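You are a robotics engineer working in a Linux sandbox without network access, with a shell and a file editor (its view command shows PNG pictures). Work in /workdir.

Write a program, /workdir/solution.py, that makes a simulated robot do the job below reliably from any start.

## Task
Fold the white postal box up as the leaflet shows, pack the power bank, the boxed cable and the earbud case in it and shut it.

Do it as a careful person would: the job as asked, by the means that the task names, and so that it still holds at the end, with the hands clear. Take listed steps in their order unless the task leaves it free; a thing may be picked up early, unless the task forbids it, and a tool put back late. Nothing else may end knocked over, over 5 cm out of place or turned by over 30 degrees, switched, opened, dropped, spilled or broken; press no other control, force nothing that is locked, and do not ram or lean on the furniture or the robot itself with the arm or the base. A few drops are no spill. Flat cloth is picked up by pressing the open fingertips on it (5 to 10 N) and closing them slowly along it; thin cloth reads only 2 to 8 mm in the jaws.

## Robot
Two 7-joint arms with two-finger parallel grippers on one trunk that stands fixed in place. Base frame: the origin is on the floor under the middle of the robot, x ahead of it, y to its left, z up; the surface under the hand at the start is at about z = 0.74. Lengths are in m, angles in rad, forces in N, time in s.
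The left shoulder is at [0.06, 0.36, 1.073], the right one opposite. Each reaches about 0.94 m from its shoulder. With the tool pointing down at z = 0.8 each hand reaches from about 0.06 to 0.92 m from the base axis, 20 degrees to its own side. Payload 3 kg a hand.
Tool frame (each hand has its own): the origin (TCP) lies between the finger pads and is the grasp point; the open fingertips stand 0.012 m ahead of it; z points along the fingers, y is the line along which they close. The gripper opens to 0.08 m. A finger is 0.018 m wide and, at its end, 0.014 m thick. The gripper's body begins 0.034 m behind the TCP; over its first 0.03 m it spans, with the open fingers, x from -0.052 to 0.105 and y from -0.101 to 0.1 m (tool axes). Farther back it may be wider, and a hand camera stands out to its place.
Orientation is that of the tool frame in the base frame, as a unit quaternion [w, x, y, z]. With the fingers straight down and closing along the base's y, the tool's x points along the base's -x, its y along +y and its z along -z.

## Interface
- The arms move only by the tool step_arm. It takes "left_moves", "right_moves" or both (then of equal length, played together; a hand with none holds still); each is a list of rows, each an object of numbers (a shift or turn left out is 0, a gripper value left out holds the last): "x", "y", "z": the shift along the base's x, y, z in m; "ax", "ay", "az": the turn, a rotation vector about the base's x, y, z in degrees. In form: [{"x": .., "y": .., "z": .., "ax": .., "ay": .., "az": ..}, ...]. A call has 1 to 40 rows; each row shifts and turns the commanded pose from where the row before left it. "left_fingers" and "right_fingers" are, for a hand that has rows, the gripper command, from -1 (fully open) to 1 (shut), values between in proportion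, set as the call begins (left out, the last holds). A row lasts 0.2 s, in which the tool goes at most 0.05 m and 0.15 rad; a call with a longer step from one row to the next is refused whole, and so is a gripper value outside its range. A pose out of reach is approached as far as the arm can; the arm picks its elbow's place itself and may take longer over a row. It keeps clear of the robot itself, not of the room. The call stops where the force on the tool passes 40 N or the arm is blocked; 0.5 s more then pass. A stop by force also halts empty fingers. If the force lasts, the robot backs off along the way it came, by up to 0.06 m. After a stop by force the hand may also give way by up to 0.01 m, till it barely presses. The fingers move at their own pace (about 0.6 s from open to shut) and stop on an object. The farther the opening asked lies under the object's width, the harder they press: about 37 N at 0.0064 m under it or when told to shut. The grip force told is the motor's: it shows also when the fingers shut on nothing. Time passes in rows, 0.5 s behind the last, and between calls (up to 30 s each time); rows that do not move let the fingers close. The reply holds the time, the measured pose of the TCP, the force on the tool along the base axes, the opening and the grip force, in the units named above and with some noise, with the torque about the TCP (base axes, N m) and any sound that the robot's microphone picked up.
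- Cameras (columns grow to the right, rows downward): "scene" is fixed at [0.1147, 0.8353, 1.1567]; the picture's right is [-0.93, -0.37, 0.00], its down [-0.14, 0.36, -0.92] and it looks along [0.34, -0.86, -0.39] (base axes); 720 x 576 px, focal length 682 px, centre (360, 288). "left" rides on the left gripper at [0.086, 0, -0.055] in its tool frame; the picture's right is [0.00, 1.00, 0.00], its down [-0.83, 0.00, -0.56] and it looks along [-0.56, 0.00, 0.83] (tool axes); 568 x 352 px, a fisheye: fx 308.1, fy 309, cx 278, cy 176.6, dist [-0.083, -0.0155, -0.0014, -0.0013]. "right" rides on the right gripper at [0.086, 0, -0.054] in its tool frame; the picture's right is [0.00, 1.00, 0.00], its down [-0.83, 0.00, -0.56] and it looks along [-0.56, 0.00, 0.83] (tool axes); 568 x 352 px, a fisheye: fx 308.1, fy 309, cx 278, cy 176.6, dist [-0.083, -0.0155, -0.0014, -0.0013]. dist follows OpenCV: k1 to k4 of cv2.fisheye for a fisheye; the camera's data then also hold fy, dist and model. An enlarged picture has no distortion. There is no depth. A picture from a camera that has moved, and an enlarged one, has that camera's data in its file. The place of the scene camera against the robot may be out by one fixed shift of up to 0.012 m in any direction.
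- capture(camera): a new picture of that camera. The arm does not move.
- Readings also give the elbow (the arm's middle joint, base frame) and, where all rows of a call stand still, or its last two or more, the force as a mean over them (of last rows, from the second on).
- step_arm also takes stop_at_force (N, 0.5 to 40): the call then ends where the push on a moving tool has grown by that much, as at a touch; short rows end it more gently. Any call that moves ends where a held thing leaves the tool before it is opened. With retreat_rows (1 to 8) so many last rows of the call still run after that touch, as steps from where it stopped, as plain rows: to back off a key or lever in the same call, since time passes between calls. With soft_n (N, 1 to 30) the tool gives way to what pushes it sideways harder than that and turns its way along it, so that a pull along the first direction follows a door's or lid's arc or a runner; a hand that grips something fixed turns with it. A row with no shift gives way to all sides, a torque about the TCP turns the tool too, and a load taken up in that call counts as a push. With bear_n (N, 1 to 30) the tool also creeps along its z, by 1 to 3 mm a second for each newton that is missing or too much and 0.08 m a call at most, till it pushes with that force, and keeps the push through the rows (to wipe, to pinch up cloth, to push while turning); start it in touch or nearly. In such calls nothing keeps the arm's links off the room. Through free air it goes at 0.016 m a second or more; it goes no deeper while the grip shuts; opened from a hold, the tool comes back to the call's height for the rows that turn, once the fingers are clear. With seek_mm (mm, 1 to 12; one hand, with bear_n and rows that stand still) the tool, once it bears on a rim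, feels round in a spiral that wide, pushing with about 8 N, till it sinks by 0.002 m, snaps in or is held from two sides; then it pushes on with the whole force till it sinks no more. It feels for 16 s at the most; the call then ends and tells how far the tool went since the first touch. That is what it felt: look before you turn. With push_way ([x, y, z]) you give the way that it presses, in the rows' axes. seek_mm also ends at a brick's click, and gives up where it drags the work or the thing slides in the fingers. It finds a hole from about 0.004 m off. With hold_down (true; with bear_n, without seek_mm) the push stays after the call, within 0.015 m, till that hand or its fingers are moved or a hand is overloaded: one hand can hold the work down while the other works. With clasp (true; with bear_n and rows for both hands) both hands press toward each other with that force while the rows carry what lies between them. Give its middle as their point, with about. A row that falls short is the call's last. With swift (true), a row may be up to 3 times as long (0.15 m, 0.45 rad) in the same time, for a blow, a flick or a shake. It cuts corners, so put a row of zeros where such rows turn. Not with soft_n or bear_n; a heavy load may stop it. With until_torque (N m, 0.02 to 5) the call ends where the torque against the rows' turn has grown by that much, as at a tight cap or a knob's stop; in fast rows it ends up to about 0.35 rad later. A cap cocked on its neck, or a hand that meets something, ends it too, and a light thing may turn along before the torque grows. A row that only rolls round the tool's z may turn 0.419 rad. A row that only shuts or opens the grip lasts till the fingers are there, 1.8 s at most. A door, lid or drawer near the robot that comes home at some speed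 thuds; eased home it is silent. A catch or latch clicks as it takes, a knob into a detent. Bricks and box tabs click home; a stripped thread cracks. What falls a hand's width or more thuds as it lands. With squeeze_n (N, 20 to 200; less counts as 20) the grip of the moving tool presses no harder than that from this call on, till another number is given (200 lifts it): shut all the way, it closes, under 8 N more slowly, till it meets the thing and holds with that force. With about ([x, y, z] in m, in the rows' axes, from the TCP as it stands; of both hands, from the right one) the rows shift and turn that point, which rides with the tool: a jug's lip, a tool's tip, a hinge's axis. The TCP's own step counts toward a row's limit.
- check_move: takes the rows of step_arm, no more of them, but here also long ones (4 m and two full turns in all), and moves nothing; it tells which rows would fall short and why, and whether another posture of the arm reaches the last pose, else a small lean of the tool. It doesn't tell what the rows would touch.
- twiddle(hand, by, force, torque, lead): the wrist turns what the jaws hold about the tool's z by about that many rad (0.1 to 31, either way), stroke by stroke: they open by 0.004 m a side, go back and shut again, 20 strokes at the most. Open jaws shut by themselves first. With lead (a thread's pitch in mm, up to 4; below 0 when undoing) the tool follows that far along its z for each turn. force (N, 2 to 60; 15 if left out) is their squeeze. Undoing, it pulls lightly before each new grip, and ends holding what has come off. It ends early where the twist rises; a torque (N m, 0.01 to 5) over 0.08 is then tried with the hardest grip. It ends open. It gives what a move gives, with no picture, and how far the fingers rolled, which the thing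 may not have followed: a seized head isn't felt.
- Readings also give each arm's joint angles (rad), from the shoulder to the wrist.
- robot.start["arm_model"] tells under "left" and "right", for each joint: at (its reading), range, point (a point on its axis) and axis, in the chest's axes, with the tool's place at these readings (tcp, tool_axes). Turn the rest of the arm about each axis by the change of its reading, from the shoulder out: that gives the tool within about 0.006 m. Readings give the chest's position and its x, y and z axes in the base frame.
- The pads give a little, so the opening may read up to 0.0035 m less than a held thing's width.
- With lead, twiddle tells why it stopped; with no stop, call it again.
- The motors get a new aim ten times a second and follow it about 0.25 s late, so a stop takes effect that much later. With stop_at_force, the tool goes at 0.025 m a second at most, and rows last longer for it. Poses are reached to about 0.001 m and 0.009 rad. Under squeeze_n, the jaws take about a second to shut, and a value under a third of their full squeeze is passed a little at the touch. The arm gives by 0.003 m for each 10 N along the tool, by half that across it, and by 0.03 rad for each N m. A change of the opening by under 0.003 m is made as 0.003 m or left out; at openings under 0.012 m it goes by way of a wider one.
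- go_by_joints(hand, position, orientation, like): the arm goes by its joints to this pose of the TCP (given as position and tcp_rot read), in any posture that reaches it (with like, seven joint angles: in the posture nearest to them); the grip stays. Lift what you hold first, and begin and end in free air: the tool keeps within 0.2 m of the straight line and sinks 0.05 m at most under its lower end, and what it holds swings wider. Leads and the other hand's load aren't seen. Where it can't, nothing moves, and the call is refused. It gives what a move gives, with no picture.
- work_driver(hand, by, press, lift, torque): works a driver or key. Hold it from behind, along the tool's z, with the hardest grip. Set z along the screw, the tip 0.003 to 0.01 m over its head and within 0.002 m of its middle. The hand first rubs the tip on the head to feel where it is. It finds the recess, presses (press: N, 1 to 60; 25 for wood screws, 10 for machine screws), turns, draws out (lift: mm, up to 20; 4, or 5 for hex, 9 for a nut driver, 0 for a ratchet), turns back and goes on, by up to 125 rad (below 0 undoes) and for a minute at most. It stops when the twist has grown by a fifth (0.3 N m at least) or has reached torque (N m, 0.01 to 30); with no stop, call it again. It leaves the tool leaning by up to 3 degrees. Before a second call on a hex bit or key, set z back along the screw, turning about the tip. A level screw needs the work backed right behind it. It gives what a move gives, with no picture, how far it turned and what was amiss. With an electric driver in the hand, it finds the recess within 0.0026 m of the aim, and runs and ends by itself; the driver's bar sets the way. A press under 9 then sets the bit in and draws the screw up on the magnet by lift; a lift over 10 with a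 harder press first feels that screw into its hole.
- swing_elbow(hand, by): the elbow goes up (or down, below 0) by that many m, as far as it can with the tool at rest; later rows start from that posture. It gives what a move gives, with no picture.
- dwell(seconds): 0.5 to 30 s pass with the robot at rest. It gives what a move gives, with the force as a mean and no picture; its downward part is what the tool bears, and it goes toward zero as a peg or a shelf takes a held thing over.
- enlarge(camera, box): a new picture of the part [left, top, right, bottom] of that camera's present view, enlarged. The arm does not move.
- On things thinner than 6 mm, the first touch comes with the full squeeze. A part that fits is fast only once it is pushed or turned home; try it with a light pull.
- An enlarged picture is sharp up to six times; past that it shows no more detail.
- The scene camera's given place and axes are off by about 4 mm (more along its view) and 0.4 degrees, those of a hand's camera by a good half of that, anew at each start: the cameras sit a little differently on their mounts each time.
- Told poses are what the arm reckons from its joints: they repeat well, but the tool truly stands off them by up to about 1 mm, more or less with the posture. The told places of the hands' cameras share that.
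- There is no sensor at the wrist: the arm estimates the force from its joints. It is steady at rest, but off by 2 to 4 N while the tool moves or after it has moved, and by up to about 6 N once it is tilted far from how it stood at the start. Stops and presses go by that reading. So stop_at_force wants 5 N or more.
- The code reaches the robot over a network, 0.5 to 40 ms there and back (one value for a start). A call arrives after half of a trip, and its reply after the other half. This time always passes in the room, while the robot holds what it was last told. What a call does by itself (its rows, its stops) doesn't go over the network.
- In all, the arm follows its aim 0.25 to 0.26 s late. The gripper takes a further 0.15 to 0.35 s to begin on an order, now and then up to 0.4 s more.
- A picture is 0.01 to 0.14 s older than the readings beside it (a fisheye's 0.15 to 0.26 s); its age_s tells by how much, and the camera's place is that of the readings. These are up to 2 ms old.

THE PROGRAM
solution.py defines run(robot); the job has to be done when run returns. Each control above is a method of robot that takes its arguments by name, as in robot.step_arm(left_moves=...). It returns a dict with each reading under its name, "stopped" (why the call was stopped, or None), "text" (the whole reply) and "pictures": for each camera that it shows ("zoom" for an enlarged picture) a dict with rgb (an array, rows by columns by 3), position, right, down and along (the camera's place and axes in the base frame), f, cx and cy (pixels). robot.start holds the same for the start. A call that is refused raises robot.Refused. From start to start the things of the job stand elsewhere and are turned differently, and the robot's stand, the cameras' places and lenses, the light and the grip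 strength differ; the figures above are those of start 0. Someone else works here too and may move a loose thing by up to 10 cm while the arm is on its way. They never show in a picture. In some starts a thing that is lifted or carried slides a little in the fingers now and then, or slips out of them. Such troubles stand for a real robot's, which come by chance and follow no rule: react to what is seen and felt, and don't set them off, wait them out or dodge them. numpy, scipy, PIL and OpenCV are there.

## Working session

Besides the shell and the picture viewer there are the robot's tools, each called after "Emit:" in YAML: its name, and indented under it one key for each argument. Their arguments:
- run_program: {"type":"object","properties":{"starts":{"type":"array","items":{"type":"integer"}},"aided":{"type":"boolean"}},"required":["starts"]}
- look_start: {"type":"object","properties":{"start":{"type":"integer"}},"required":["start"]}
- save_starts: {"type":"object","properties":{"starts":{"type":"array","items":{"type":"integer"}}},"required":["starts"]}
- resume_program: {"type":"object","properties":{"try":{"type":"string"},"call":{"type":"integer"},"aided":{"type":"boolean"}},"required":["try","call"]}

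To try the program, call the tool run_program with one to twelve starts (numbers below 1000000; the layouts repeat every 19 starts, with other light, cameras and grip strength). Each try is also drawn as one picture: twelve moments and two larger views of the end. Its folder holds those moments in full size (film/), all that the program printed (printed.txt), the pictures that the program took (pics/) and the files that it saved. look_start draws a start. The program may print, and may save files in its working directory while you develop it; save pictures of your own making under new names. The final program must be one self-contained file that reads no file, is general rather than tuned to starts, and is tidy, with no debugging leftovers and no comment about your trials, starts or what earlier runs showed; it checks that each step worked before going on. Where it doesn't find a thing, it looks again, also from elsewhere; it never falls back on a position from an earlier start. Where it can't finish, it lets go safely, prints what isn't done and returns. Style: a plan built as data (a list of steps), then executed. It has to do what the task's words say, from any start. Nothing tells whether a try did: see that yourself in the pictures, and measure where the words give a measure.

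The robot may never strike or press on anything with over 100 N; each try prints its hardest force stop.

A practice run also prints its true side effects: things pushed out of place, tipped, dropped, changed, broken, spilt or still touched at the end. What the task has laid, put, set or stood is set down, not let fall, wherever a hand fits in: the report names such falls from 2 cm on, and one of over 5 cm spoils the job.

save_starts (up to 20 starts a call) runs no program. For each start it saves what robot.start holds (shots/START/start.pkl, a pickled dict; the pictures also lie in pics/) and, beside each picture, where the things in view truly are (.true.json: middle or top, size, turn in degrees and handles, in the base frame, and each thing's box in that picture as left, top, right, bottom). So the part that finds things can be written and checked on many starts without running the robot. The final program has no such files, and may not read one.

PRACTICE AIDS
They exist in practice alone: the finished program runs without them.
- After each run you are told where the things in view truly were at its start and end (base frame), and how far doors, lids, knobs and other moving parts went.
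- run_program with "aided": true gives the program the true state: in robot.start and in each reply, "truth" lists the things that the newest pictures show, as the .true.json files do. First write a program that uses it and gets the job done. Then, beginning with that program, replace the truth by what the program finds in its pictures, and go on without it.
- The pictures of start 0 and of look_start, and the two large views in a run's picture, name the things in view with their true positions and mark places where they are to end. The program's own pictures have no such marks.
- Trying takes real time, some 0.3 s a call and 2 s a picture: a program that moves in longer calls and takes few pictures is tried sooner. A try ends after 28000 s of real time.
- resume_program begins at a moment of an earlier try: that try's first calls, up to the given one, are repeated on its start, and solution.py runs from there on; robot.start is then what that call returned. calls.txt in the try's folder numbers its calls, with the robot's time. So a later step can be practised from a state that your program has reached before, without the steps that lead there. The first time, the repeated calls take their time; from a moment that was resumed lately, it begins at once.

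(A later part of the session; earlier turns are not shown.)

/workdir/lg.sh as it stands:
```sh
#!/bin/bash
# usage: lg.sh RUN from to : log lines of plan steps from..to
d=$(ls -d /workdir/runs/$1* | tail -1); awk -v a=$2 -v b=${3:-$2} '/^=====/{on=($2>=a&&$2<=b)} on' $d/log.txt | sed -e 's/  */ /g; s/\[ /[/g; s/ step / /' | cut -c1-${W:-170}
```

Emit:
run_program:
  starts: [6,1,14]
  aided: true

```text
start 6: the program ran to its end; ended at 451 s after 387 calls; force stops 0; side effects: none; picture: runs/087_start6/film.png
truly, at the start (base frame, m): white postal box middle [0.443, 0.074, 0.741], turned -156.0 degrees; power bank middle [0.431, 0.498, 0.75], turned 36.0 degrees; white postal box inside top [0.444, 0.073, 0.743], turned -156.0 degrees; boxed cable middle [0.379, -0.307, 0.75], turned -146.0 degrees; earbud case middle [0.526, -0.323, 0.75], turned -118.0 degrees; white postal box left front ear middle [0.516, 0.217, 0.741], turned to -0.0 degrees (shut 90.0, open 0.0); white postal box left side middle [0.557, 0.124, 0.741], turned to 0.0 degrees (shut 90.0, open 0.0); white postal box front wall middle [0.404, 0.165, 0.741], turned to -0.0 degrees (shut 90.0, open 0.0); white postal box wall top middle [0.393, 0.189, 0.741], turned to -0.0 degrees (shut 90.0, open 0.0); white postal box right lid wing middle [0.418, -0.151, 0.741], turned to 0.0 degrees (shut 90.0, open 0.0); white postal box lid flap middle [0.557, -0.185, 0.741], turned to 0.0 degrees (shut 90.0, open 0.0); white postal box inner wall middle [0.383, 0.212, 0.741], turned to 0.0 degrees (shut 90.0, open 0.0); white postal box lid middle [0.521, -0.103, 0.741], turned to 0.0 degrees (shut 90.0, open 0.0); white postal box right back ear middle [0.37, -0.066,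 0.741], turned to 0.0 degrees (shut 90.0, open 0.0); white postal box back wall middle [0.483, -0.017, 0.741], turned to -0.0 degrees (shut 90.0, open 0.0); white postal box left back ear middle [0.597, 0.034, 0.741], turned to 0.0 degrees (shut 90.0, open 0.0)
truly, at the end (base frame, m): white postal box middle [0.457, 0.061, 0.742], turned -174.0 degrees; power bank middle [0.431, 0.498, 0.75], turned 36.0 degrees; white postal box inside top [0.457, 0.059, 0.743], turned -174.0 degrees; boxed cable middle [0.376, -0.382, 0.75], turned 179.0 degrees; earbud case middle [0.527, -0.364, 0.75], turned -180.0 degrees; white postal box wall top middle [0.443, 0.185, 0.742], turned to -0.0 degrees (shut 90.0, open 0.0); white postal box front wall middle [0.446, 0.159, 0.742], turned to 0.0 degrees (shut 90.0, open 0.0); white postal box inner wall middle [0.44, 0.21, 0.742], turned to -0.0 degrees (shut 90.0, open 0.0); white postal box lid flap middle [0.489, -0.22, 0.742], turned to 0.0 degrees (shut 90.0, open 0.0); white postal box left front ear middle [0.568, 0.176, 0.742], turned to 0.0 degrees (shut 90.0, open 0.0); white postal box lid middle [0.479, -0.131, 0.741], turned to 0.0 degrees (shut 90.0, open 0.0); white postal box left side middle [0.58, 0.075, 0.742], turned to 0.0 degrees (shut 90.0, open 0.0); white postal box right front ear middle [0.322, 0.148, 0.742], turned to 0.0 degrees (shut 90.0, open 0.0); white postal box right lid wing middle [0.365, -0.147, 0.742], turned to 0.1 degrees (shut 90.0, open 0.0); white postal box left lid wing middle [0.592, -0.121, 0.742], turned to 0.1 degrees (shut 90.0, open 0.0); white postal box right side middle [0.333, 0.047, 0.742], turned to 0.0 degrees (shut 90.0, open 0.0)
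truly, parts that move: white postal box left front ear turns from 90 (shut) to 0 (open) degrees: -0 at the start, -0 to -0 on the way, 0 at the end; white postal box left side turns from 90 (shut) to 0 (open) degrees: 0 at the start, 0 to 0 on the way, 0 at the end; white postal box front wall turns from 90 (shut) to 0 (open) degrees: -0 at the start, -0 to -0 on the way, 0 at the end; white postal box wall top turns from 90 (shut) to 0 (open) degrees: -0 at the start, -0 to -0 on the way, -0 at the end; white postal box right lid wing turns from 90 (shut) to 0 (open) degrees: 0 at the start, 0 to 0.1 on the way, 0.1 at the end; white postal box lid flap turns from 90 (shut) to 0 (open) degrees: 0 at the start, 0 to 0 on the way, 0 at the end; white postal box inner wall turns from 90 (shut) to 0 (open) degrees: 0 at the start, 0 to 0 on the way, -0 at the end; white postal box lid turns from 90 (shut) to 0 (open) degrees: 0 at the start, 0 to 0 on the way, 0 at the end
[2] the box doesn't follow the fingers
[2] the box doesn't follow the fingers
[2] the box doesn't follow the fingers
[2] the box doesn't follow the fingers
[2] the box doesn't follow the fingers

[2] NOT DONE

start 1: the program ran to its end; ended at 641 s after 437 calls; force stops 3, the hardest at 40 N; side effects: none; picture: runs/087_start1/film.png
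truly, at the start (base frame, m): white postal box middle [0.493, 0.02, 0.741], turned -6.0 degrees; power bank middle [0.368, 0.373, 0.75], turned -45.0 degrees; white postal box inside top [0.493, 0.021, 0.743], turned -6.0 degrees; boxed cable middle [0.436, -0.239, 0.75], turned -109.0 degrees; earbud case middle [0.62, -0.185, 0.75], turned 48.0 degrees; white postal box lid middle [0.514, 0.212, 0.741], turned to 0.0 degrees (shut 90.0, open 0.0); white postal box lid flap middle [0.524, 0.301, 0.741], turned to 0.0 degrees (shut 90.0, open 0.0); white postal box right lid wing middle [0.628, 0.202, 0.741], turned to 0.0 degrees (shut 90.0, open 0.0); white postal box back wall middle [0.504, 0.118, 0.741], turned to -0.0 degrees (shut 90.0, open 0.0); white postal box left lid wing middle [0.401, 0.227, 0.741], turned to 0.0 degrees (shut 90.0, open 0.0); white postal box right back ear middle [0.627, 0.104, 0.741], turned to 0.0 degrees (shut 90.0, open 0.0); white postal box left back ear middle [0.381, 0.131, 0.741], turned to 0.0 degrees (shut 90.0, open 0.0); white postal box inner wall middle [0.476, -0.13, 0.741], turned to 0.0 degrees (shut 90.0, open 0.0); white postal box wall top middle [0.479, -0.105, 0.741], turned to -0.0 degrees (shut 90.0, open 0.0); box leaflet middle [0.815, 0.132, 0.873], turned -88.0 degrees; white postal box front wall middle [0.482, -0.079, 0.741], turned to -0.0 degrees (shut 90.0, open 0.0)
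truly, at the end (base frame, m): white postal box middle [0.495, -0.055, 0.742], turned -1.0 degrees; power bank middle [0.368, 0.373, 0.75], turned -45.0 degrees; white postal box inside top [0.495, -0.054, 0.743], turned -1.0 degrees; boxed cable middle [0.438, -0.351, 0.75], turned 180.0 degrees; earbud case middle [0.62, -0.334, 0.75], turned 0.0 degrees; white postal box wall top middle [0.494, -0.129, 0.787], turned to 80.2 degrees (shut 90.0, open 0.0); white postal box front wall middle [0.494, -0.132, 0.764], turned to 89.4 degrees (shut 90.0, open 0.0); white postal box inner wall middle [0.494, -0.125, 0.766], turned to 98.8 degrees (shut 90.0, open 0.0); white postal box lid flap middle [0.499, 0.228, 0.742], turned to 0.0 degrees (shut 90.0, open 0.0); white postal box left lid wing middle [0.384, 0.142, 0.742], turned to 0.1 degrees (shut 90.0, open 0.0); white postal box lid middle [0.498, 0.138, 0.741], turned to 0.0 degrees (shut 90.0, open 0.0); white postal box left side middle [0.394, -0.054, 0.764], turned to 90.0 degrees (shut 90.0, open 0.0); white postal box left back ear middle [0.38, 0.04, 0.764], turned to -36.6 degrees (shut 90.0, open 0.0)
truly, parts that move: white postal box lid turns from 90 (shut) to 0 (open) degrees: 0 at the start, -0.1 to 0.1 on the way, 0 at the end; white postal box lid flap turns from 90 (shut) to 0 (open) degrees: 0 at the start, 0 to 0 on the way, 0 at the end; white postal box right lid wing turns from 90 (shut) to 0 (open) degrees: 0 at the start, 0 to 0.1 on the way, 0.1 at the end; white postal box back wall turns from 90 (shut) to 0 (open) degrees: -0 at the start, -0.3 to 0.1 on the way, -0 at the end; white postal box left lid wing turns from 90 (shut) to 0 (open) degrees: 0 at the start, 0 to 0.1 on the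 way, 0.1 at the end; white postal box right back ear turns from 90 (shut) to 0 (open) degrees: 0 at the start, -57.1 to 0 on the way, -30.8 at the end; white postal box left back ear turns from 90 (shut) to 0 (open) degrees: 0 at the start, -65.4 to 0 on the way, -36.6 at the end; white postal box inner wall turns from 90 (shut) to 0 (open) degrees: 0 at the start, -0.1 to 109.9 on the way, 98.8 at the end
[3] the far side is lifted by only 4 mm
[9] the front wall is lifted by only 6 mm
[11] the arm stopped: stopped in row 4 (right hand): the force on the tool passed its limit at 40 N (the readings a
[11] look 323 [ 1.6 -4.9  0.8] fwall=24/35 wtop=85/4 iwall=97/16
[11] look 330 [ 3.3 -4.4 -0.1] fwall=24/35 wtop=85/4 iwall=97/16 fbear=-60/-31 nbear=-60/-37
[11] the arm stopped: stopped in row 4 (right hand): the force on the tool passed its limit at 40 N (the readings a
[11] look 356 [ 3.1 -4.3  0.3] fwall=25/34 wtop=78/4 iwall=103/16
[11] look 363 [ 3.  -4.8 -0.1] fwall=25/34 wtop=78/4 iwall=103/16 fbear=-60/-31 nbear=-60/-37
[11] the arm stopped: stopped in row 4 (right hand): the force on the tool passed its limit at 40 N (the readings a
[11] look 389 [-3.5 -4.1 -1.3] fwall=26/34 wtop=74/4 iwall=107/16
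[11] look 398 [ 2.9 -7.2  0.3] fwall=26/34 wtop=74/4 iwall=107/16 fbear=-60/-31 nbear=-60/-37
[11] heard click, click
[11] MISFIT 418 [ 4.5 -1.3  0.3] fbear=-60/-31 nbear=-60/-37
[11] the box doesn't lie as expected
[11] MISFIT x4 433 [ 4.4 -1.2  0.3] nbear=-60/-37
[11] MISFIT x4 433 [ 4.4 -1.2  0.3] nbear=-60/-37
[11] the box doesn't lie as expected
fside=5/5 fside=39/29 nside=20/19 fside=91/92 nside=93/94 ffear=88/90 nfear=90/92 wtop=7/1 wtop=21/4 fwall=32/35 fwall=24/35 wtop=85/4 iwall=97/16 fwall=25/34 wtop=78/4 iwall=103/16 fwall=26/34 wtop=74/4 iwall=107/16
[11] NOT DONE

start 14: the program ran to its end; ended at 394 s after 273 calls; force stops 0; side effects: none; picture: runs/087_start14/film.png
truly, at the start (base frame, m): white postal box middle [0.479, -0.002, 0.741], turned 21.0 degrees; power bank middle [0.619, 0.498, 0.75], turned -115.0 degrees; white postal box inside top [0.479, 0.0, 0.743], turned 21.0 degrees; boxed cable middle [0.415, -0.268, 0.75], turned -88.0 degrees; earbud case middle [0.592, -0.249, 0.75], turned -175.0 degrees; white postal box right lid wing middle [0.514, 0.223, 0.741], turned to 0.0 degrees (shut 90.0, open 0.0); white postal box right back ear middle [0.559, 0.136, 0.741], turned to 0.0 degrees (shut 90.0, open 0.0); white postal box inner wall middle [0.534, -0.142, 0.741], turned to -0.0 degrees (shut 90.0, open 0.0); box leaflet middle [0.866, 0.166, 0.873], turned -100.0 degrees; white postal box wall top middle [0.525, -0.118, 0.741], turned to -0.0 degrees (shut 90.0, open 0.0); white postal box right side middle [0.595, 0.044, 0.741], turned to 0.0 degrees (shut 90.0, open 0.0); white postal box front wall middle [0.515, -0.094, 0.741], turned to -0.0 degrees (shut 90.0, open 0.0); white postal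 box right front ear middle [0.632, -0.051, 0.741], turned to -0.0 degrees (shut 90.0, open 0.0); white postal box lid middle [0.409, 0.178, 0.741], turned to -0.0 degrees (shut 90.0, open 0.0); white postal box back wall middle [0.443, 0.091, 0.741], turned to -0.0 degrees (shut 90.0, open 0.0); white postal box lid flap middle [0.376, 0.262, 0.741], turned to 0.0 degrees (shut 90.0, open 0.0)
truly, at the end (base frame, m): white postal box middle [0.513, -0.056, 0.742], turned 2.0 degrees; power bank middle [0.619, 0.498, 0.75], turned -115.0 degrees; white postal box inside top [0.513, -0.054, 0.743], turned 2.0 degrees; boxed cable middle [0.415, -0.353, 0.75], turned -179.0 degrees; earbud case middle [0.594, -0.335, 0.75], turned -179.0 degrees; white postal box back wall middle [0.51, 0.043, 0.742], turned to 0.0 degrees (shut 90.0, open 0.0); white postal box right side middle [0.616, -0.052, 0.764], turned to 87.3 degrees (shut 90.0, open 0.0); white postal box left side middle [0.411, -0.059, 0.764], turned to 88.7 degrees (shut 90.0, open 0.0); white postal box right back ear middle [0.625, 0.043, 0.763], turned to -29.4 degrees (shut 90.0, open 0.0); white postal box left back ear middle [0.394, 0.034, 0.764], turned to -33.8 degrees (shut 90.0, open 0.0); white postal box wall top middle [0.517, -0.181, 0.742], turned to -0.4 degrees (shut 90.0, open 0.0); white postal box inner wall middle [0.518, -0.206, 0.743], turned to 3.4 degrees (shut 90.0, open 0.0); white postal box left front ear middle [0.442, -0.132, 0.765], turned to 89.7 degrees (shut 90.0, open 0.0); white postal box right front ear middle [0.59, -0.127, 0.765], turned to 89.8 degrees (shut 90.0, open 0.0); white postal box front wall middle [0.517, -0.155, 0.742], turned to 0.0 degrees (shut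 90.0, open 0.0); white postal box lid middle [0.507, 0.137, 0.742], turned to -0.0 degrees (shut 90.0, open 0.0)
truly, parts that move: white postal box right lid wing turns from 90 (shut) to 0 (open) degrees: 0 at the start, 0 to 0.1 on the way, 0.1 at the end; white postal box right back ear turns from 90 (shut) to 0 (open) degrees: 0 at the start, -55.1 to 0 on the way, -29.4 at the end; white postal box inner wall turns from 90 (shut) to 0 (open) degrees: -0 at the start, -0.1 to 13 on the way, 3.4 at the end; white postal box wall top turns from 90 (shut) to 0 (open) degrees: -0 at the start, -0.4 to 12.9 on the way, -0.4 at the end; white postal box right side turns from 90 (shut) to 0 (open) degrees: 0 at the start, 0 to 153.4 on the way, 87.3 at the end; white postal box front wall turns from 90 (shut) to 0 (open) degrees: -0 at the start, -0 to 0.1 on the way, 0 at the end; white postal box right front ear turns from 90 (shut) to 0 (open) degrees: -0 at the start, -55.1 to 153.6 on the way, 89.8 at the end; white postal box lid turns from 90 (shut) to 0 (open) degrees: -0 at the start, -0.1 to 0.1 on the way, -0 at the end
[4] the near side is lifted by only 8 mm
[9] the front wall is lifted by only 4 mm
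[9] the arm stopped: row 3 (row 3: the arm would meet the other arm; short by 0.028 m and 0.0 rad)
[9] the arm stopped: row 1 (row 1: the arm would meet the other arm; short by 0.038 m and 0.0 rad)
[9] the arm stopped: row 1 (row 1: the arm would meet the other arm; short by 0.038 m and 0.0 rad)
[9] the arm stopped: row 1 (row 1: the arm would meet the other arm; short by 0.038 m and 0.0 rad)
fside=18/24 nside=10/11 nside=37/31 fside=93/91 nside=93/93 ffear=88/90 nfear=86/? wtop=4/-0
[9] NOT DONE
```

```bash
cd /workdir && ./lg.sh 087_start6 2 | head -62; echo; ./lg.sh 087_start14 2 | head -50
```

```text
===== 2 lay the blank square call 51
52 t73 *L [-109.1 328.7 170.1] F[0 0 2] o80 j6 1.4 0.7
53 t76 go_b *L [-108.2 329.8 170.4] F[1 -1 2] o80 j6 1.4 1.1
54 t77 *W [70.9 -88.3 170.3] F[0 -2 -1] o80 j6 1.3 1.1
55 t79 go_b *W [73.2 -88.2 169.7] F[-1 -2 0] o80 j6 0.8 1.1
56 t81 *W [-0.7 -125.4 170.2] F[2 -1 0] o80 j6 0.8 1.1
 LOOK (57, 'left') [0. 0.2 -0.3] | x 0.4436 y 0.0740 yaw -156.60
 AGREE [333.8 0.7]
59 t83 *L [-0.4 149.8 79.1] F[-1 0 -1] o80 j6 0.8 1.1
60 t84 *L [-0.8 149.7 13.3] F[0 0 2] o80 j6 0.8 1.0
61 t86 *L [-0.1 149.9 3.2] F[-4 4 14] o80 j6 0.8 1.0
62 t86 *L [-0. 149.9 3.2] F[-1 1 17] o80 j6 0.8 1.0
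63 t90 *L [-34.5 163.5 3.1] F[6 -1 17] o79 j6 0.8 0.9
64 t92 *L [-38.1 164.2 79.5] F[-2 -1 1] o80 j6 0.8 1.0
65 t94 *L [-1.2 330. 169. ] F[0 -1 0] o80 j6 0.8 1.1
66 t96 *W [-0.1 -125. 170. ] F[0 -1 -1] o80 j6 0.8 1.1
 LOOK (68, 'right') [0.8 -0.2 -0.2] | x 0.4443 y 0.0654 yaw -166.35
 AGREE [302.1 0.3]
70 t98 *L [-0.9 149.1 79.4] F[0 1 1] o80 j6 0.8 1.0
71 t100 *L [-0.5 150. 13.6] F[1 -2 1] o80 j6 0.8 1.0
72 t101 *L [-0.8 150. 3.2] F[-3 1 15] o80 j6 0.8 1.0
73 t102 *L [-0.8 150. 3.2] F[-1 -1 17] o80 j6 0.8 0.9
74 t105 *L [-5.9 158.5 3.2] F[8 1 14] o79 j6 0.8 0.9
75 t106 *L [-8.9 159. 79.6] F[-1 0 1] o80 j6 0.8 1.0
76 t109 *L [-0.9 329.8 169.2] F[0 0 1] o80 j6 0.8 1.1
 LOOK (78, 'right') [0.7 -0.3 -0.3] | x 0.4466 y 0.0634 yaw -168.55
 AGREE [314. 0.3]
80 t111 *L [-1.2 148.6 79.7] F[2 1 -1] o80 j6 0.8 1.0
81 t112 *L [-1.1 149.1 13.6] F[-1 -1 1] o80 j6 0.8 1.0
82 t114 *L [-0.7 149.3 3.1] F[-3 3 15] o80 j6 0.8 0.9
83 t115 *L [-0.7 149.3 3.1] F[-2 1 17] o80 j6 0.8 0.9
84 t117 *L [-1.8 156.1 3.2] F[5 0 16] o79 j6 0.8 0.9
85 t119 *L [-4. 156. 79.9] F[0 -2 0] o80 j6 0.8 1.0
86 t122 *L [-0.8 329.1 169.7] F[1 -2 1] o80 j6 0.8 1.1
 LOOK (88, 'right') [0.4 -0.5 -0.2] | x 0.4467 y 0.0631 yaw -169.20
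 AGREE [317.4 0.3]
90 t124 *L [-0.3 147.9 79.6] F[-1 -1 1] o80 j6 0.8 1.0
91 t125 *L [-0.7 148.4 13.9] F[0 0 2] o80 j6 0.8 1.0
92 t126 *L [-0.1 148.9 3.1] F[-5 3 15] o80 j6 0.8 0.9
93 t127 *L [-0.1 148.9 3.1] F[-1 2 17] o80 j6 0.8 0.9
94 t130 *L [-1.2 154.9 3.2] F[3 1 16] o80 j6 0.8 0.9
95 t131 *L [-3. 155.5 80. ] F[-1 -1 0] o80 j6 0.8 1.0
96 t134 *L [-1.4 328.4 169.8] F[2 -1 1] o80 j6 0.8 1.1
 LOOK (98, 'right') [0.7 -0.3 -0.3] | x 0.4468 y 0.0631 yaw -169.44
 AGREE [315.2 0.3]
 PRINT the box doesn't follow the fingers
100 t135 *W [49.5 -115.3 170.4] F[-1 -2 -1] o80 j6 0.8 1.1
101 t135 *L [-34.3 330.7 169.8] F[2 -1 1] o80 j6 0.8 1.1
102 t136 *L [-32.9 332.9 169.8] F[2 0 1] o80 j6 0.8 1.1
103 t137 go_b *L [-32.9 332.9 169.8] F[2 -1 1] o80 j6 0.8 1.1
104 t138 *W [49.7 -113.9 170.5] F[-1 -2 -1] o80 j6 0.8 1.1
105 t138 go_b *W [50.4 -114.7 170.4] F[-2 -3 0] o80 j6 0.8 1.1
106 t140 *W [50.1 -114.7 349.6] F[0 -2 0] o80 *L [-33.5 332.8 350.3] F[0 2 0] o80 j6 1.3 1.5
107 t143 *W [56.4 -179.2 388.9] F[-2 -2 -2] o80 *L [-35.1 311.7 390. ] F[0 -2 1] o80 j6 1.3 1.4
110 t144 *W [-3. -190.2 388.6] F[1 -2 -2] o80 *L [-93.8 299.8 389.7] F[0 1 4] o80 j6 1.7 1.7
 ITEM earbud case [-3.2 7.1] 0 doubt 5.0
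 ITEM earbud case [-2.3 0.7] 0 doubt 2.6
 ITEM earbud case [-3.6 7.1] 0 doubt 5.0
 ITEM earbud case [-2.9 -1.4] 0 doubt 3.2
 ITEM power bank [2.1 1.4] 1 doubt 2.3
 ITEM power bank [8.6 -4. ] 7 doubt 6.0
 ITEM power bank [2. 0.9] 0 doubt 2.5

===== 2 lay the blank square call 51
52 t74 *L [127.6 241.4 169.8] F[-2 2 1] o80 j6 1.3 1.1
53 t76 go_b *L [127.6 241.8 169.8] F[-2 0 2] o80 j6 0.9 1.1
54 t77 *W [-37. -182.4 170. ] F[0 -4 -1] o80 j6 0.9 1.1
55 t80 go_b *W [-36.7 -182.5 169.5] F[3 -1 1] o80 j6 0.9 0.9
56 t82 *W [0.1 -124.9 170.4] F[2 -1 0] o80 j6 0.9 0.9
 LOOK (57, 'right') [0.1 0.4 -0.3] | x 0.4793 y -0.0012 yaw 21.08
 AGREE [316.6 0.2]
59 t84 *L [-1. 149. 80.] F[-1 0 1] o80 j6 0.5 0.9
60 t86 *L [-0.5 148.8 14.1] F[-1 0 1] o80 j6 0.5 0.9
61 t87 *L [-0.3 149.9 3.2] F[-2 4 13] o80 j6 0.5 0.9
62 t88 *L [-0.3 149.8 3.1] F[-2 3 19] o80 j6 0.5 0.9
63 t92 *L [61.4 75.2 3.4] F[-5 7 17] o80 j6 0.7 0.9
64 t94 *L [61.3 74.8 80.4] F[-1 0 0] o80 j6 0.7 0.9
65 t96 *L [0.2 329.5 170.1] F[-2 0 -1] o80 j6 0.8 0.9
66 t98 *W [0.2 -124.9 170.7] F[1 -2 0] o80 j6 0.8 0.9
 LOOK (68, 'right') [-0.3 0.4 -0.1] | x 0.5061 y -0.0551 yaw 7.31
 AGREE [313.6 0.8]
70 t100 *L [0.2 149.6 79.9] F[1 2 0] o80 j6 0.7 0.9
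71 t101 *L [-0. 148.9 13.9] F[0 0 1] o80 j6 0.6 0.9
72 t102 *L [-0. 148.9 3.1] F[-3 4 12] o80 j6 0.6 0.9
73 t103 *L [0. 149. 3.] F[-2 4 16] o80 j6 0.6 0.9
74 t104 *L [0. 148.9 3. ] F[-1 -1 18] o80 j6 0.6 0.9
75 t107 *L [20.2 144.1 3.1] F[-9 4 18] o80 j6 0.6 0.9
76 t108 *L [20.8 145.2 80. ] F[-1 0 0] o80 j6 0.7 0.9
77 t110 *L [0.2 328.9 170.2] F[-1 0 2] o80 j6 0.8 0.9
 LOOK (79, 'right') [-0.3 0.3 -0.1] | x 0.5108 y -0.0589 yaw 2.99
 AGREE [322.7 0.6]
81 t112 *L [-0.5 148.6 79.1] F[-1 2 1] o80 j6 0.7 0.9
82 t114 *L [-0.5 148.9 13.8] F[-1 1 0] o80 j6 0.6 0.9
83 t115 *L [0.2 149.4 3.1] F[-4 3 16] o80 j6 0.6 0.9
84 t116 *L [0.2 149.4 3.1] F[-2 3 15] o80 j6 0.6 0.9
85 t117 *L [0.2 149.4 3. ] F[-2 2 20] o80 j6 0.6 0.9
86 t119 *L [5.5 147.4 3.1] F[-7 2 20] o80 j6 0.6 0.9
87 t121 *L [6.1 149.5 79.7] F[-1 1 3] o80 j6 0.7 0.9
88 t123 *L [-0.7 328.7 170. ] F[-1 0 1] o80 j6 0.8 0.9
 LOOK (90, 'right') [-0.3 0.2 -0.2] | x 0.5110 y -0.0605 yaw 1.01
 AGREE [324.9 0.6]
```

```bash
cd /workdir && grep -n "def square_up" -A42 dev/fold_v3.py; ./lg.sh 087_start14 9 | head -70
```

```text
227:    def square_up(self):
228-        """Both hands drag the blank to its target."""
229-        front, lid = self.box.front_hand, self.box.lid_hand
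230-
231-        def both(box):
232-            return {front: box.pose((0, -40, 0), 90, (0, -18)), lid: box.pose((0, 190, 0), -90, (0, 18))}
233-
234-        self.park(front, -125, 90)
235-        self.park(lid, 330, -90)
236-        self.look(front)
237-        for _ in range(4):
238-            start, end = self.box, placed(self.on_the_way(1))
239-            off = np.abs(end.local(start.world([(0, -175, 0), (0, 300, 0)])) - [(0, -175, 0), (0, 300, 0)]).max(0)
240-            if off[0] < 7 and off[1] < 15:
241-                return
242-            self.arms.move({hand: [self.raised(pose, SAFE)] for hand, pose in both(start).items()})
243-            self.press(both(start), 12)
244-            way = [both(placed(self.on_the_way(share))) for share in np.linspace(0, 1, int(off.max() / 8) + 3)]
245-            self.arms.move({hand: [(poses[hand][0] + self.arms.aim[hand][0] - way[0][hand][0], poses[hand][1]) for poses in way] for hand in HANDS})
246-            self.arms.move({hand: [self.raised(self.arms.aim[hand], SAFE)] for hand in HANDS}, pace=20)
247-            self.state = self.on_the_way(1)
248-            for hand in HANDS:
249-                self.stand_back(hand)
250-            pictures = list(map(self.picture, HANDS))
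251-            self.state = fitted(find_blank(self.state, pictures), pictures, PLACE)
252-        raise Failed("the blank doesn't follow the fingers")
253-
254-    # ------------------------------------------------------------ handling the items
255-
256-    def withdraw(self, hand):
257-        """Takes the hand up and to its own side, clear of the leaflet."""
258-        self.rise(hand, 170)
259-        place, rot = self.arms.aim[hand]
260-        self.go(hand, [(np.array([self.target["x"], 0.33 if hand == "left" else -0.33, place[2]]), rot)])
261-
262-    def pick(self, name, offset=0):
263-        """Takes the item across its width, `offset` mm from its middle toward what is to be its back end."""
264-        hand = HANDS[int(self.items[name].middle[1] < 0)]
265-        side, width = (1 if hand == "left" else -1), ITEMS[name][1]
266-        toward_camera = offset if hand == self.box.lid_hand else -offset
267-        blocked = self.within & ~self.table
268-
269-        def grasp(height, yaw):
===== 9 lift the front call 233
234 t352 *L [-1.8 105.8 80.4] F[-1 0 0] o80 j6 0.7 0.7
235 t353 *L [1.5 45.3 80.3] F[-1 2 1] o80 j6 0.7 0.7
236 t354 *L [-0. 45.3 14.5] F[-1 0 1] o80 j6 0.7 0.7
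237 t356 *L [0.3 45.5 3.6] F[-3 4 16] o80 j6 0.7 0.7
238 t357 *L [0.4 45.4 3.5] F[-4 3 23] o80 j6 0.7 0.7
239 t358 *L [0.4 45.4 3.5] F[-1 2 26] o80 j6 0.7 0.7
240 t359 *L [0.4 45.4 3.4] F[-2 2 29] o80 j6 0.7 0.7
 LOOK (241, 'right') [-0.6 1. -0.2] fside=93/87 fbear=-60/-29 nbear=-60/-34 | x 0.5127 y -0.0565 yaw 1.77
 AGREE [178.3 1. ]
243 t362 L [1.4 45.5 3.4] F[-2 2 29] o80 *W [25.4 -148.5 84.7] F[1 0 2] o60 j6 0.7 0.1
244 t363 L [1.4 45.5 3.5] F[-2 2 29] o80 *W [25.2 -147.8 12.5] F[1 -2 1] o60 j6 0.7 0.3
245 t365 L [1.4 45.5 3.5] F[-1 2 28] o80 *W [25.1 -146.7 5.1] F[0 -2 7] o60 j6 0.7 0.3
246 t366 L [1.4 45.5 3.4] F[-1 2 29] o80 *W [25.1 -146.6 5.3] F[1 -2 5] o60 j6 0.7 0.3
247 t367 L [1.4 45.5 3.5] F[-1 2 28] o80 *W [25. -141.9 5.5] F[1 -5 4] o60 j6 0.7 0.4
248 t368 L [1.4 45.5 3.4] F[-1 2 29] o80 *W [25. -141.8 5.5] F[1 -5 4] o60 j6 0.7 0.4
249 t369 L [1.4 45.5 3.5] F[-1 2 29] o80 *W [24.9 -141.8 5.3] F[2 -4 6] o60 j6 0.7 0.4
250 t370 L [1.4 45.5 3.5] F[-1 2 28] o80 *W [24.9 -141.7 5.3] F[2 -10 7] o60 j6 0.7 0.5
251 t371 L [1.4 45.5 3.4] F[-1 3 29] o80 *W [25.2 -141.6 5.5] F[2 -13 6] o60 j6 0.7 0.6
252 t372 L [1.4 45.6 3.4] F[-2 3 29] o80 *W [25.3 -141.1 5.7] F[0 -16 6] o61 j6 0.7 0.6
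253 t373 L [1.9 47.3 3.4] F[-4 6 30] o80 *W [25.6 -134.6 24.6] F[2 -20 5] o62 j6 0.7 0.7
254 t375 L [1.9 47.4 3.4] F[-5 5 30] o80 *W [24.9 -115.3 33.9] F[3 -3 2] o60 j6 0.7 0.8
255 t376 L [2. 47.3 3.4] F[-4 4 29] o80 *W [25.3 -149.2 29.8] F[2 -1 2] o60 j6 0.7 0.8
256 t381 L [2.1 47. 3.4] F[-4 4 31] o80 *W [-0.3 -126.1 171.2] F[2 -2 1] o80 j6 0.7 1.2
 LOOK (257, 'right') [-0.2 0.8 -0.1] wtop=4/-0 fside=93/87 fbear=-60/-29 nbear=-60/-34 | x 0.5133 y -0.0556 yaw 1.89
 AGREE [182. 4.2]
 PRINT the front wall is lifted by only 4 mm
259 t382 *L [1.7 46.1 3.4] F[-4 3 30] o80 j6 0.7 1.2
260 t384 *L [-0.7 47.7 68.4] F[-1 0 1] o80 j6 0.7 1.2
261 t384 *W [-0.4 -126.7 170.9] F[2 -1 1] o80 j6 0.7 1.2
262 t385 *L [0.2 47.1 130.4] F[-2 0 1] o80 j6 0.8 1.2
 PRINT the arm stopped: row 3 (row 3: the arm would meet the other arm; short by 0.028 m and 0.0 rad)
263 t386 *L [0.2 47.2 130.5] F[-2 0 0] o80 j6 0.8 1.2
264 t387 *W [-0.8 -126.8 171.1] F[2 -2 1] o80 j6 0.8 1.2
265 t388 *L [0.2 47.3 131.7] F[-1 0 0] o80 j6 0.8 1.2
 PRINT the arm stopped: row 1 (row 1: the arm would meet the other arm; short by 0.038 m and 0.0 rad)
266 t388 *L [0.2 47.3 131.7] F[-1 0 0] o80 j6 0.8 1.2
267 t389 *W [-0.8 -126.7 171.1] F[2 -2 1] o80 j6 0.8 1.2
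268 t390 *L [0.2 47.3 131.7] F[-1 0 0] o80 j6 0.8 1.2
 PRINT the arm stopped: row 1 (row 1: the arm would meet the other arm; short by 0.038 m and 0.0 rad)
269 t391 *L [0.2 47.3 131.7] F[-1 0 0] o80 j6 0.8 1.2
270 t391 *W [-0.8 -126.7 171.1] F[3 -2 1] o80 j6 0.8 1.2
271 t392 *L [0.2 47.3 131.7] F[-1 0 0] o80 j6 0.8 1.2
 PRINT the arm stopped: row 1 (row 1: the arm would meet the other arm; short by 0.038 m and 0.0 rad)
272 t393 *L [0.2 47.3 131.7] F[-1 0 0] o80 j6 0.8 1.2
273 t394 *W [-0.8 -126.7 171.1] F[3 -2 1] o80 j6 0.8 1.2
 PRINT NOT DONE
```

```bash
cd /workdir && ./lg.sh 087_start1 9 11 | head -110
```

```text
===== 9 lift the front call 233
234 t352 *L [-1.8 105.8 80.4] F[-1 0 0] o80 j6 0.7 0.7
235 t353 *L [1.5 45.3 80.3] F[-1 2 1] o80 j6 0.7 0.7
236 t354 *L [-0. 45.3 14.5] F[-1 0 1] o80 j6 0.7 0.7
237 t356 *L [0.3 45.5 3.6] F[-3 4 16] o80 j6 0.7 0.7
238 t357 *L [0.4 45.4 3.5] F[-4 3 23] o80 j6 0.7 0.7
239 t358 *L [0.4 45.4 3.5] F[-1 2 26] o80 j6 0.7 0.7
240 t359 *L [0.4 45.4 3.4] F[-2 2 29] o80 j6 0.7 0.7
 LOOK (241, 'right') [-0.6 1. -0.2] fside=93/87 fbear=-60/-29 nbear=-60/-34 | x 0.5127 y -0.0565 yaw 1.77
 AGREE [178.3 1. ]
243 t362 L [1.4 45.5 3.4] F[-2 2 29] o80 *W [25.4 -148.5 84.7] F[1 0 2] o60 j6 0.7 0.1
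244 t363 L [1.4 45.5 3.5] F[-2 2 29] o80 *W [25.2 -147.8 12.5] F[1 -2 1] o60 j6 0.7 0.3
245 t365 L [1.4 45.5 3.5] F[-1 2 28] o80 *W [25.1 -146.7 5.1] F[0 -2 7] o60 j6 0.7 0.3
246 t366 L [1.4 45.5 3.4] F[-1 2 29] o80 *W [25.1 -146.6 5.3] F[1 -2 5] o60 j6 0.7 0.3
247 t367 L [1.4 45.5 3.5] F[-1 2 28] o80 *W [25. -141.9 5.5] F[1 -5 4] o60 j6 0.7 0.4
248 t368 L [1.4 45.5 3.4] F[-1 2 29] o80 *W [25. -141.8 5.5] F[1 -5 4] o60 j6 0.7 0.4
249 t369 L [1.4 45.5 3.5] F[-1 2 29] o80 *W [24.9 -141.8 5.3] F[2 -4 6] o60 j6 0.7 0.4
250 t370 L [1.4 45.5 3.5] F[-1 2 28] o80 *W [24.9 -141.7 5.3] F[2 -10 7] o60 j6 0.7 0.5
251 t371 L [1.4 45.5 3.4] F[-1 3 29] o80 *W [25.2 -141.6 5.5] F[2 -13 6] o60 j6 0.7 0.6
252 t372 L [1.4 45.6 3.4] F[-2 3 29] o80 *W [25.3 -141.1 5.7] F[0 -16 6] o61 j6 0.7 0.6
253 t373 L [1.9 47.3 3.4] F[-4 6 30] o80 *W [25.6 -134.6 24.6] F[2 -20 5] o62 j6 0.7 0.7
254 t375 L [1.9 47.4 3.4] F[-5 5 30] o80 *W [24.9 -115.3 33.9] F[3 -3 2] o60 j6 0.7 0.8
255 t376 L [2. 47.3 3.4] F[-4 4 29] o80 *W [25.3 -149.2 29.8] F[2 -1 2] o60 j6 0.7 0.8
256 t381 L [2.1 47. 3.4] F[-4 4 31] o80 *W [-0.3 -126.1 171.2] F[2 -2 1] o80 j6 0.7 1.2
 LOOK (257, 'right') [-0.2 0.8 -0.1] wtop=4/-0 fside=93/87 fbear=-60/-29 nbear=-60/-34 | x 0.5133 y -0.0556 yaw 1.89
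 AGREE [182. 4.2]
 PRINT the front wall is lifted by only 4 mm
259 t382 *L [1.7 46.1 3.4] F[-4 3 30] o80 j6 0.7 1.2
260 t384 *L [-0.7 47.7 68.4] F[-1 0 1] o80 j6 0.7 1.2
261 t384 *W [-0.4 -126.7 170.9] F[2 -1 1] o80 j6 0.7 1.2
262 t385 *L [0.2 47.1 130.4] F[-2 0 1] o80 j6 0.8 1.2
 PRINT the arm stopped: row 3 (row 3: the arm would meet the other arm; short by 0.028 m and 0.0 rad)
263 t386 *L [0.2 47.2 130.5] F[-2 0 0] o80 j6 0.8 1.2
264 t387 *W [-0.8 -126.8 171.1] F[2 -2 1] o80 j6 0.8 1.2
265 t388 *L [0.2 47.3 131.7] F[-1 0 0] o80 j6 0.8 1.2
 PRINT the arm stopped: row 1 (row 1: the arm would meet the other arm; short by 0.038 m and 0.0 rad)
266 t388 *L [0.2 47.3 131.7] F[-1 0 0] o80 j6 0.8 1.2
267 t389 *W [-0.8 -126.7 171.1] F[2 -2 1] o80 j6 0.8 1.2
268 t390 *L [0.2 47.3 131.7] F[-1 0 0] o80 j6 0.8 1.2
 PRINT the arm stopped: row 1 (row 1: the arm would meet the other arm; short by 0.038 m and 0.0 rad)
269 t391 *L [0.2 47.3 131.7] F[-1 0 0] o80 j6 0.8 1.2
270 t391 *W [-0.8 -126.7 171.1] F[3 -2 1] o80 j6 0.8 1.2
271 t392 *L [0.2 47.3 131.7] F[-1 0 0] o80 j6 0.8 1.2
 PRINT the arm stopped: row 1 (row 1: the arm would meet the other arm; short by 0.038 m and 0.0 rad)
272 t393 *L [0.2 47.3 131.7] F[-1 0 0] o80 j6 0.8 1.2
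273 t394 *W [-0.8 -126.7 171.1] F[3 -2 1] o80 j6 0.8 1.2
 PRINT NOT DONE
```

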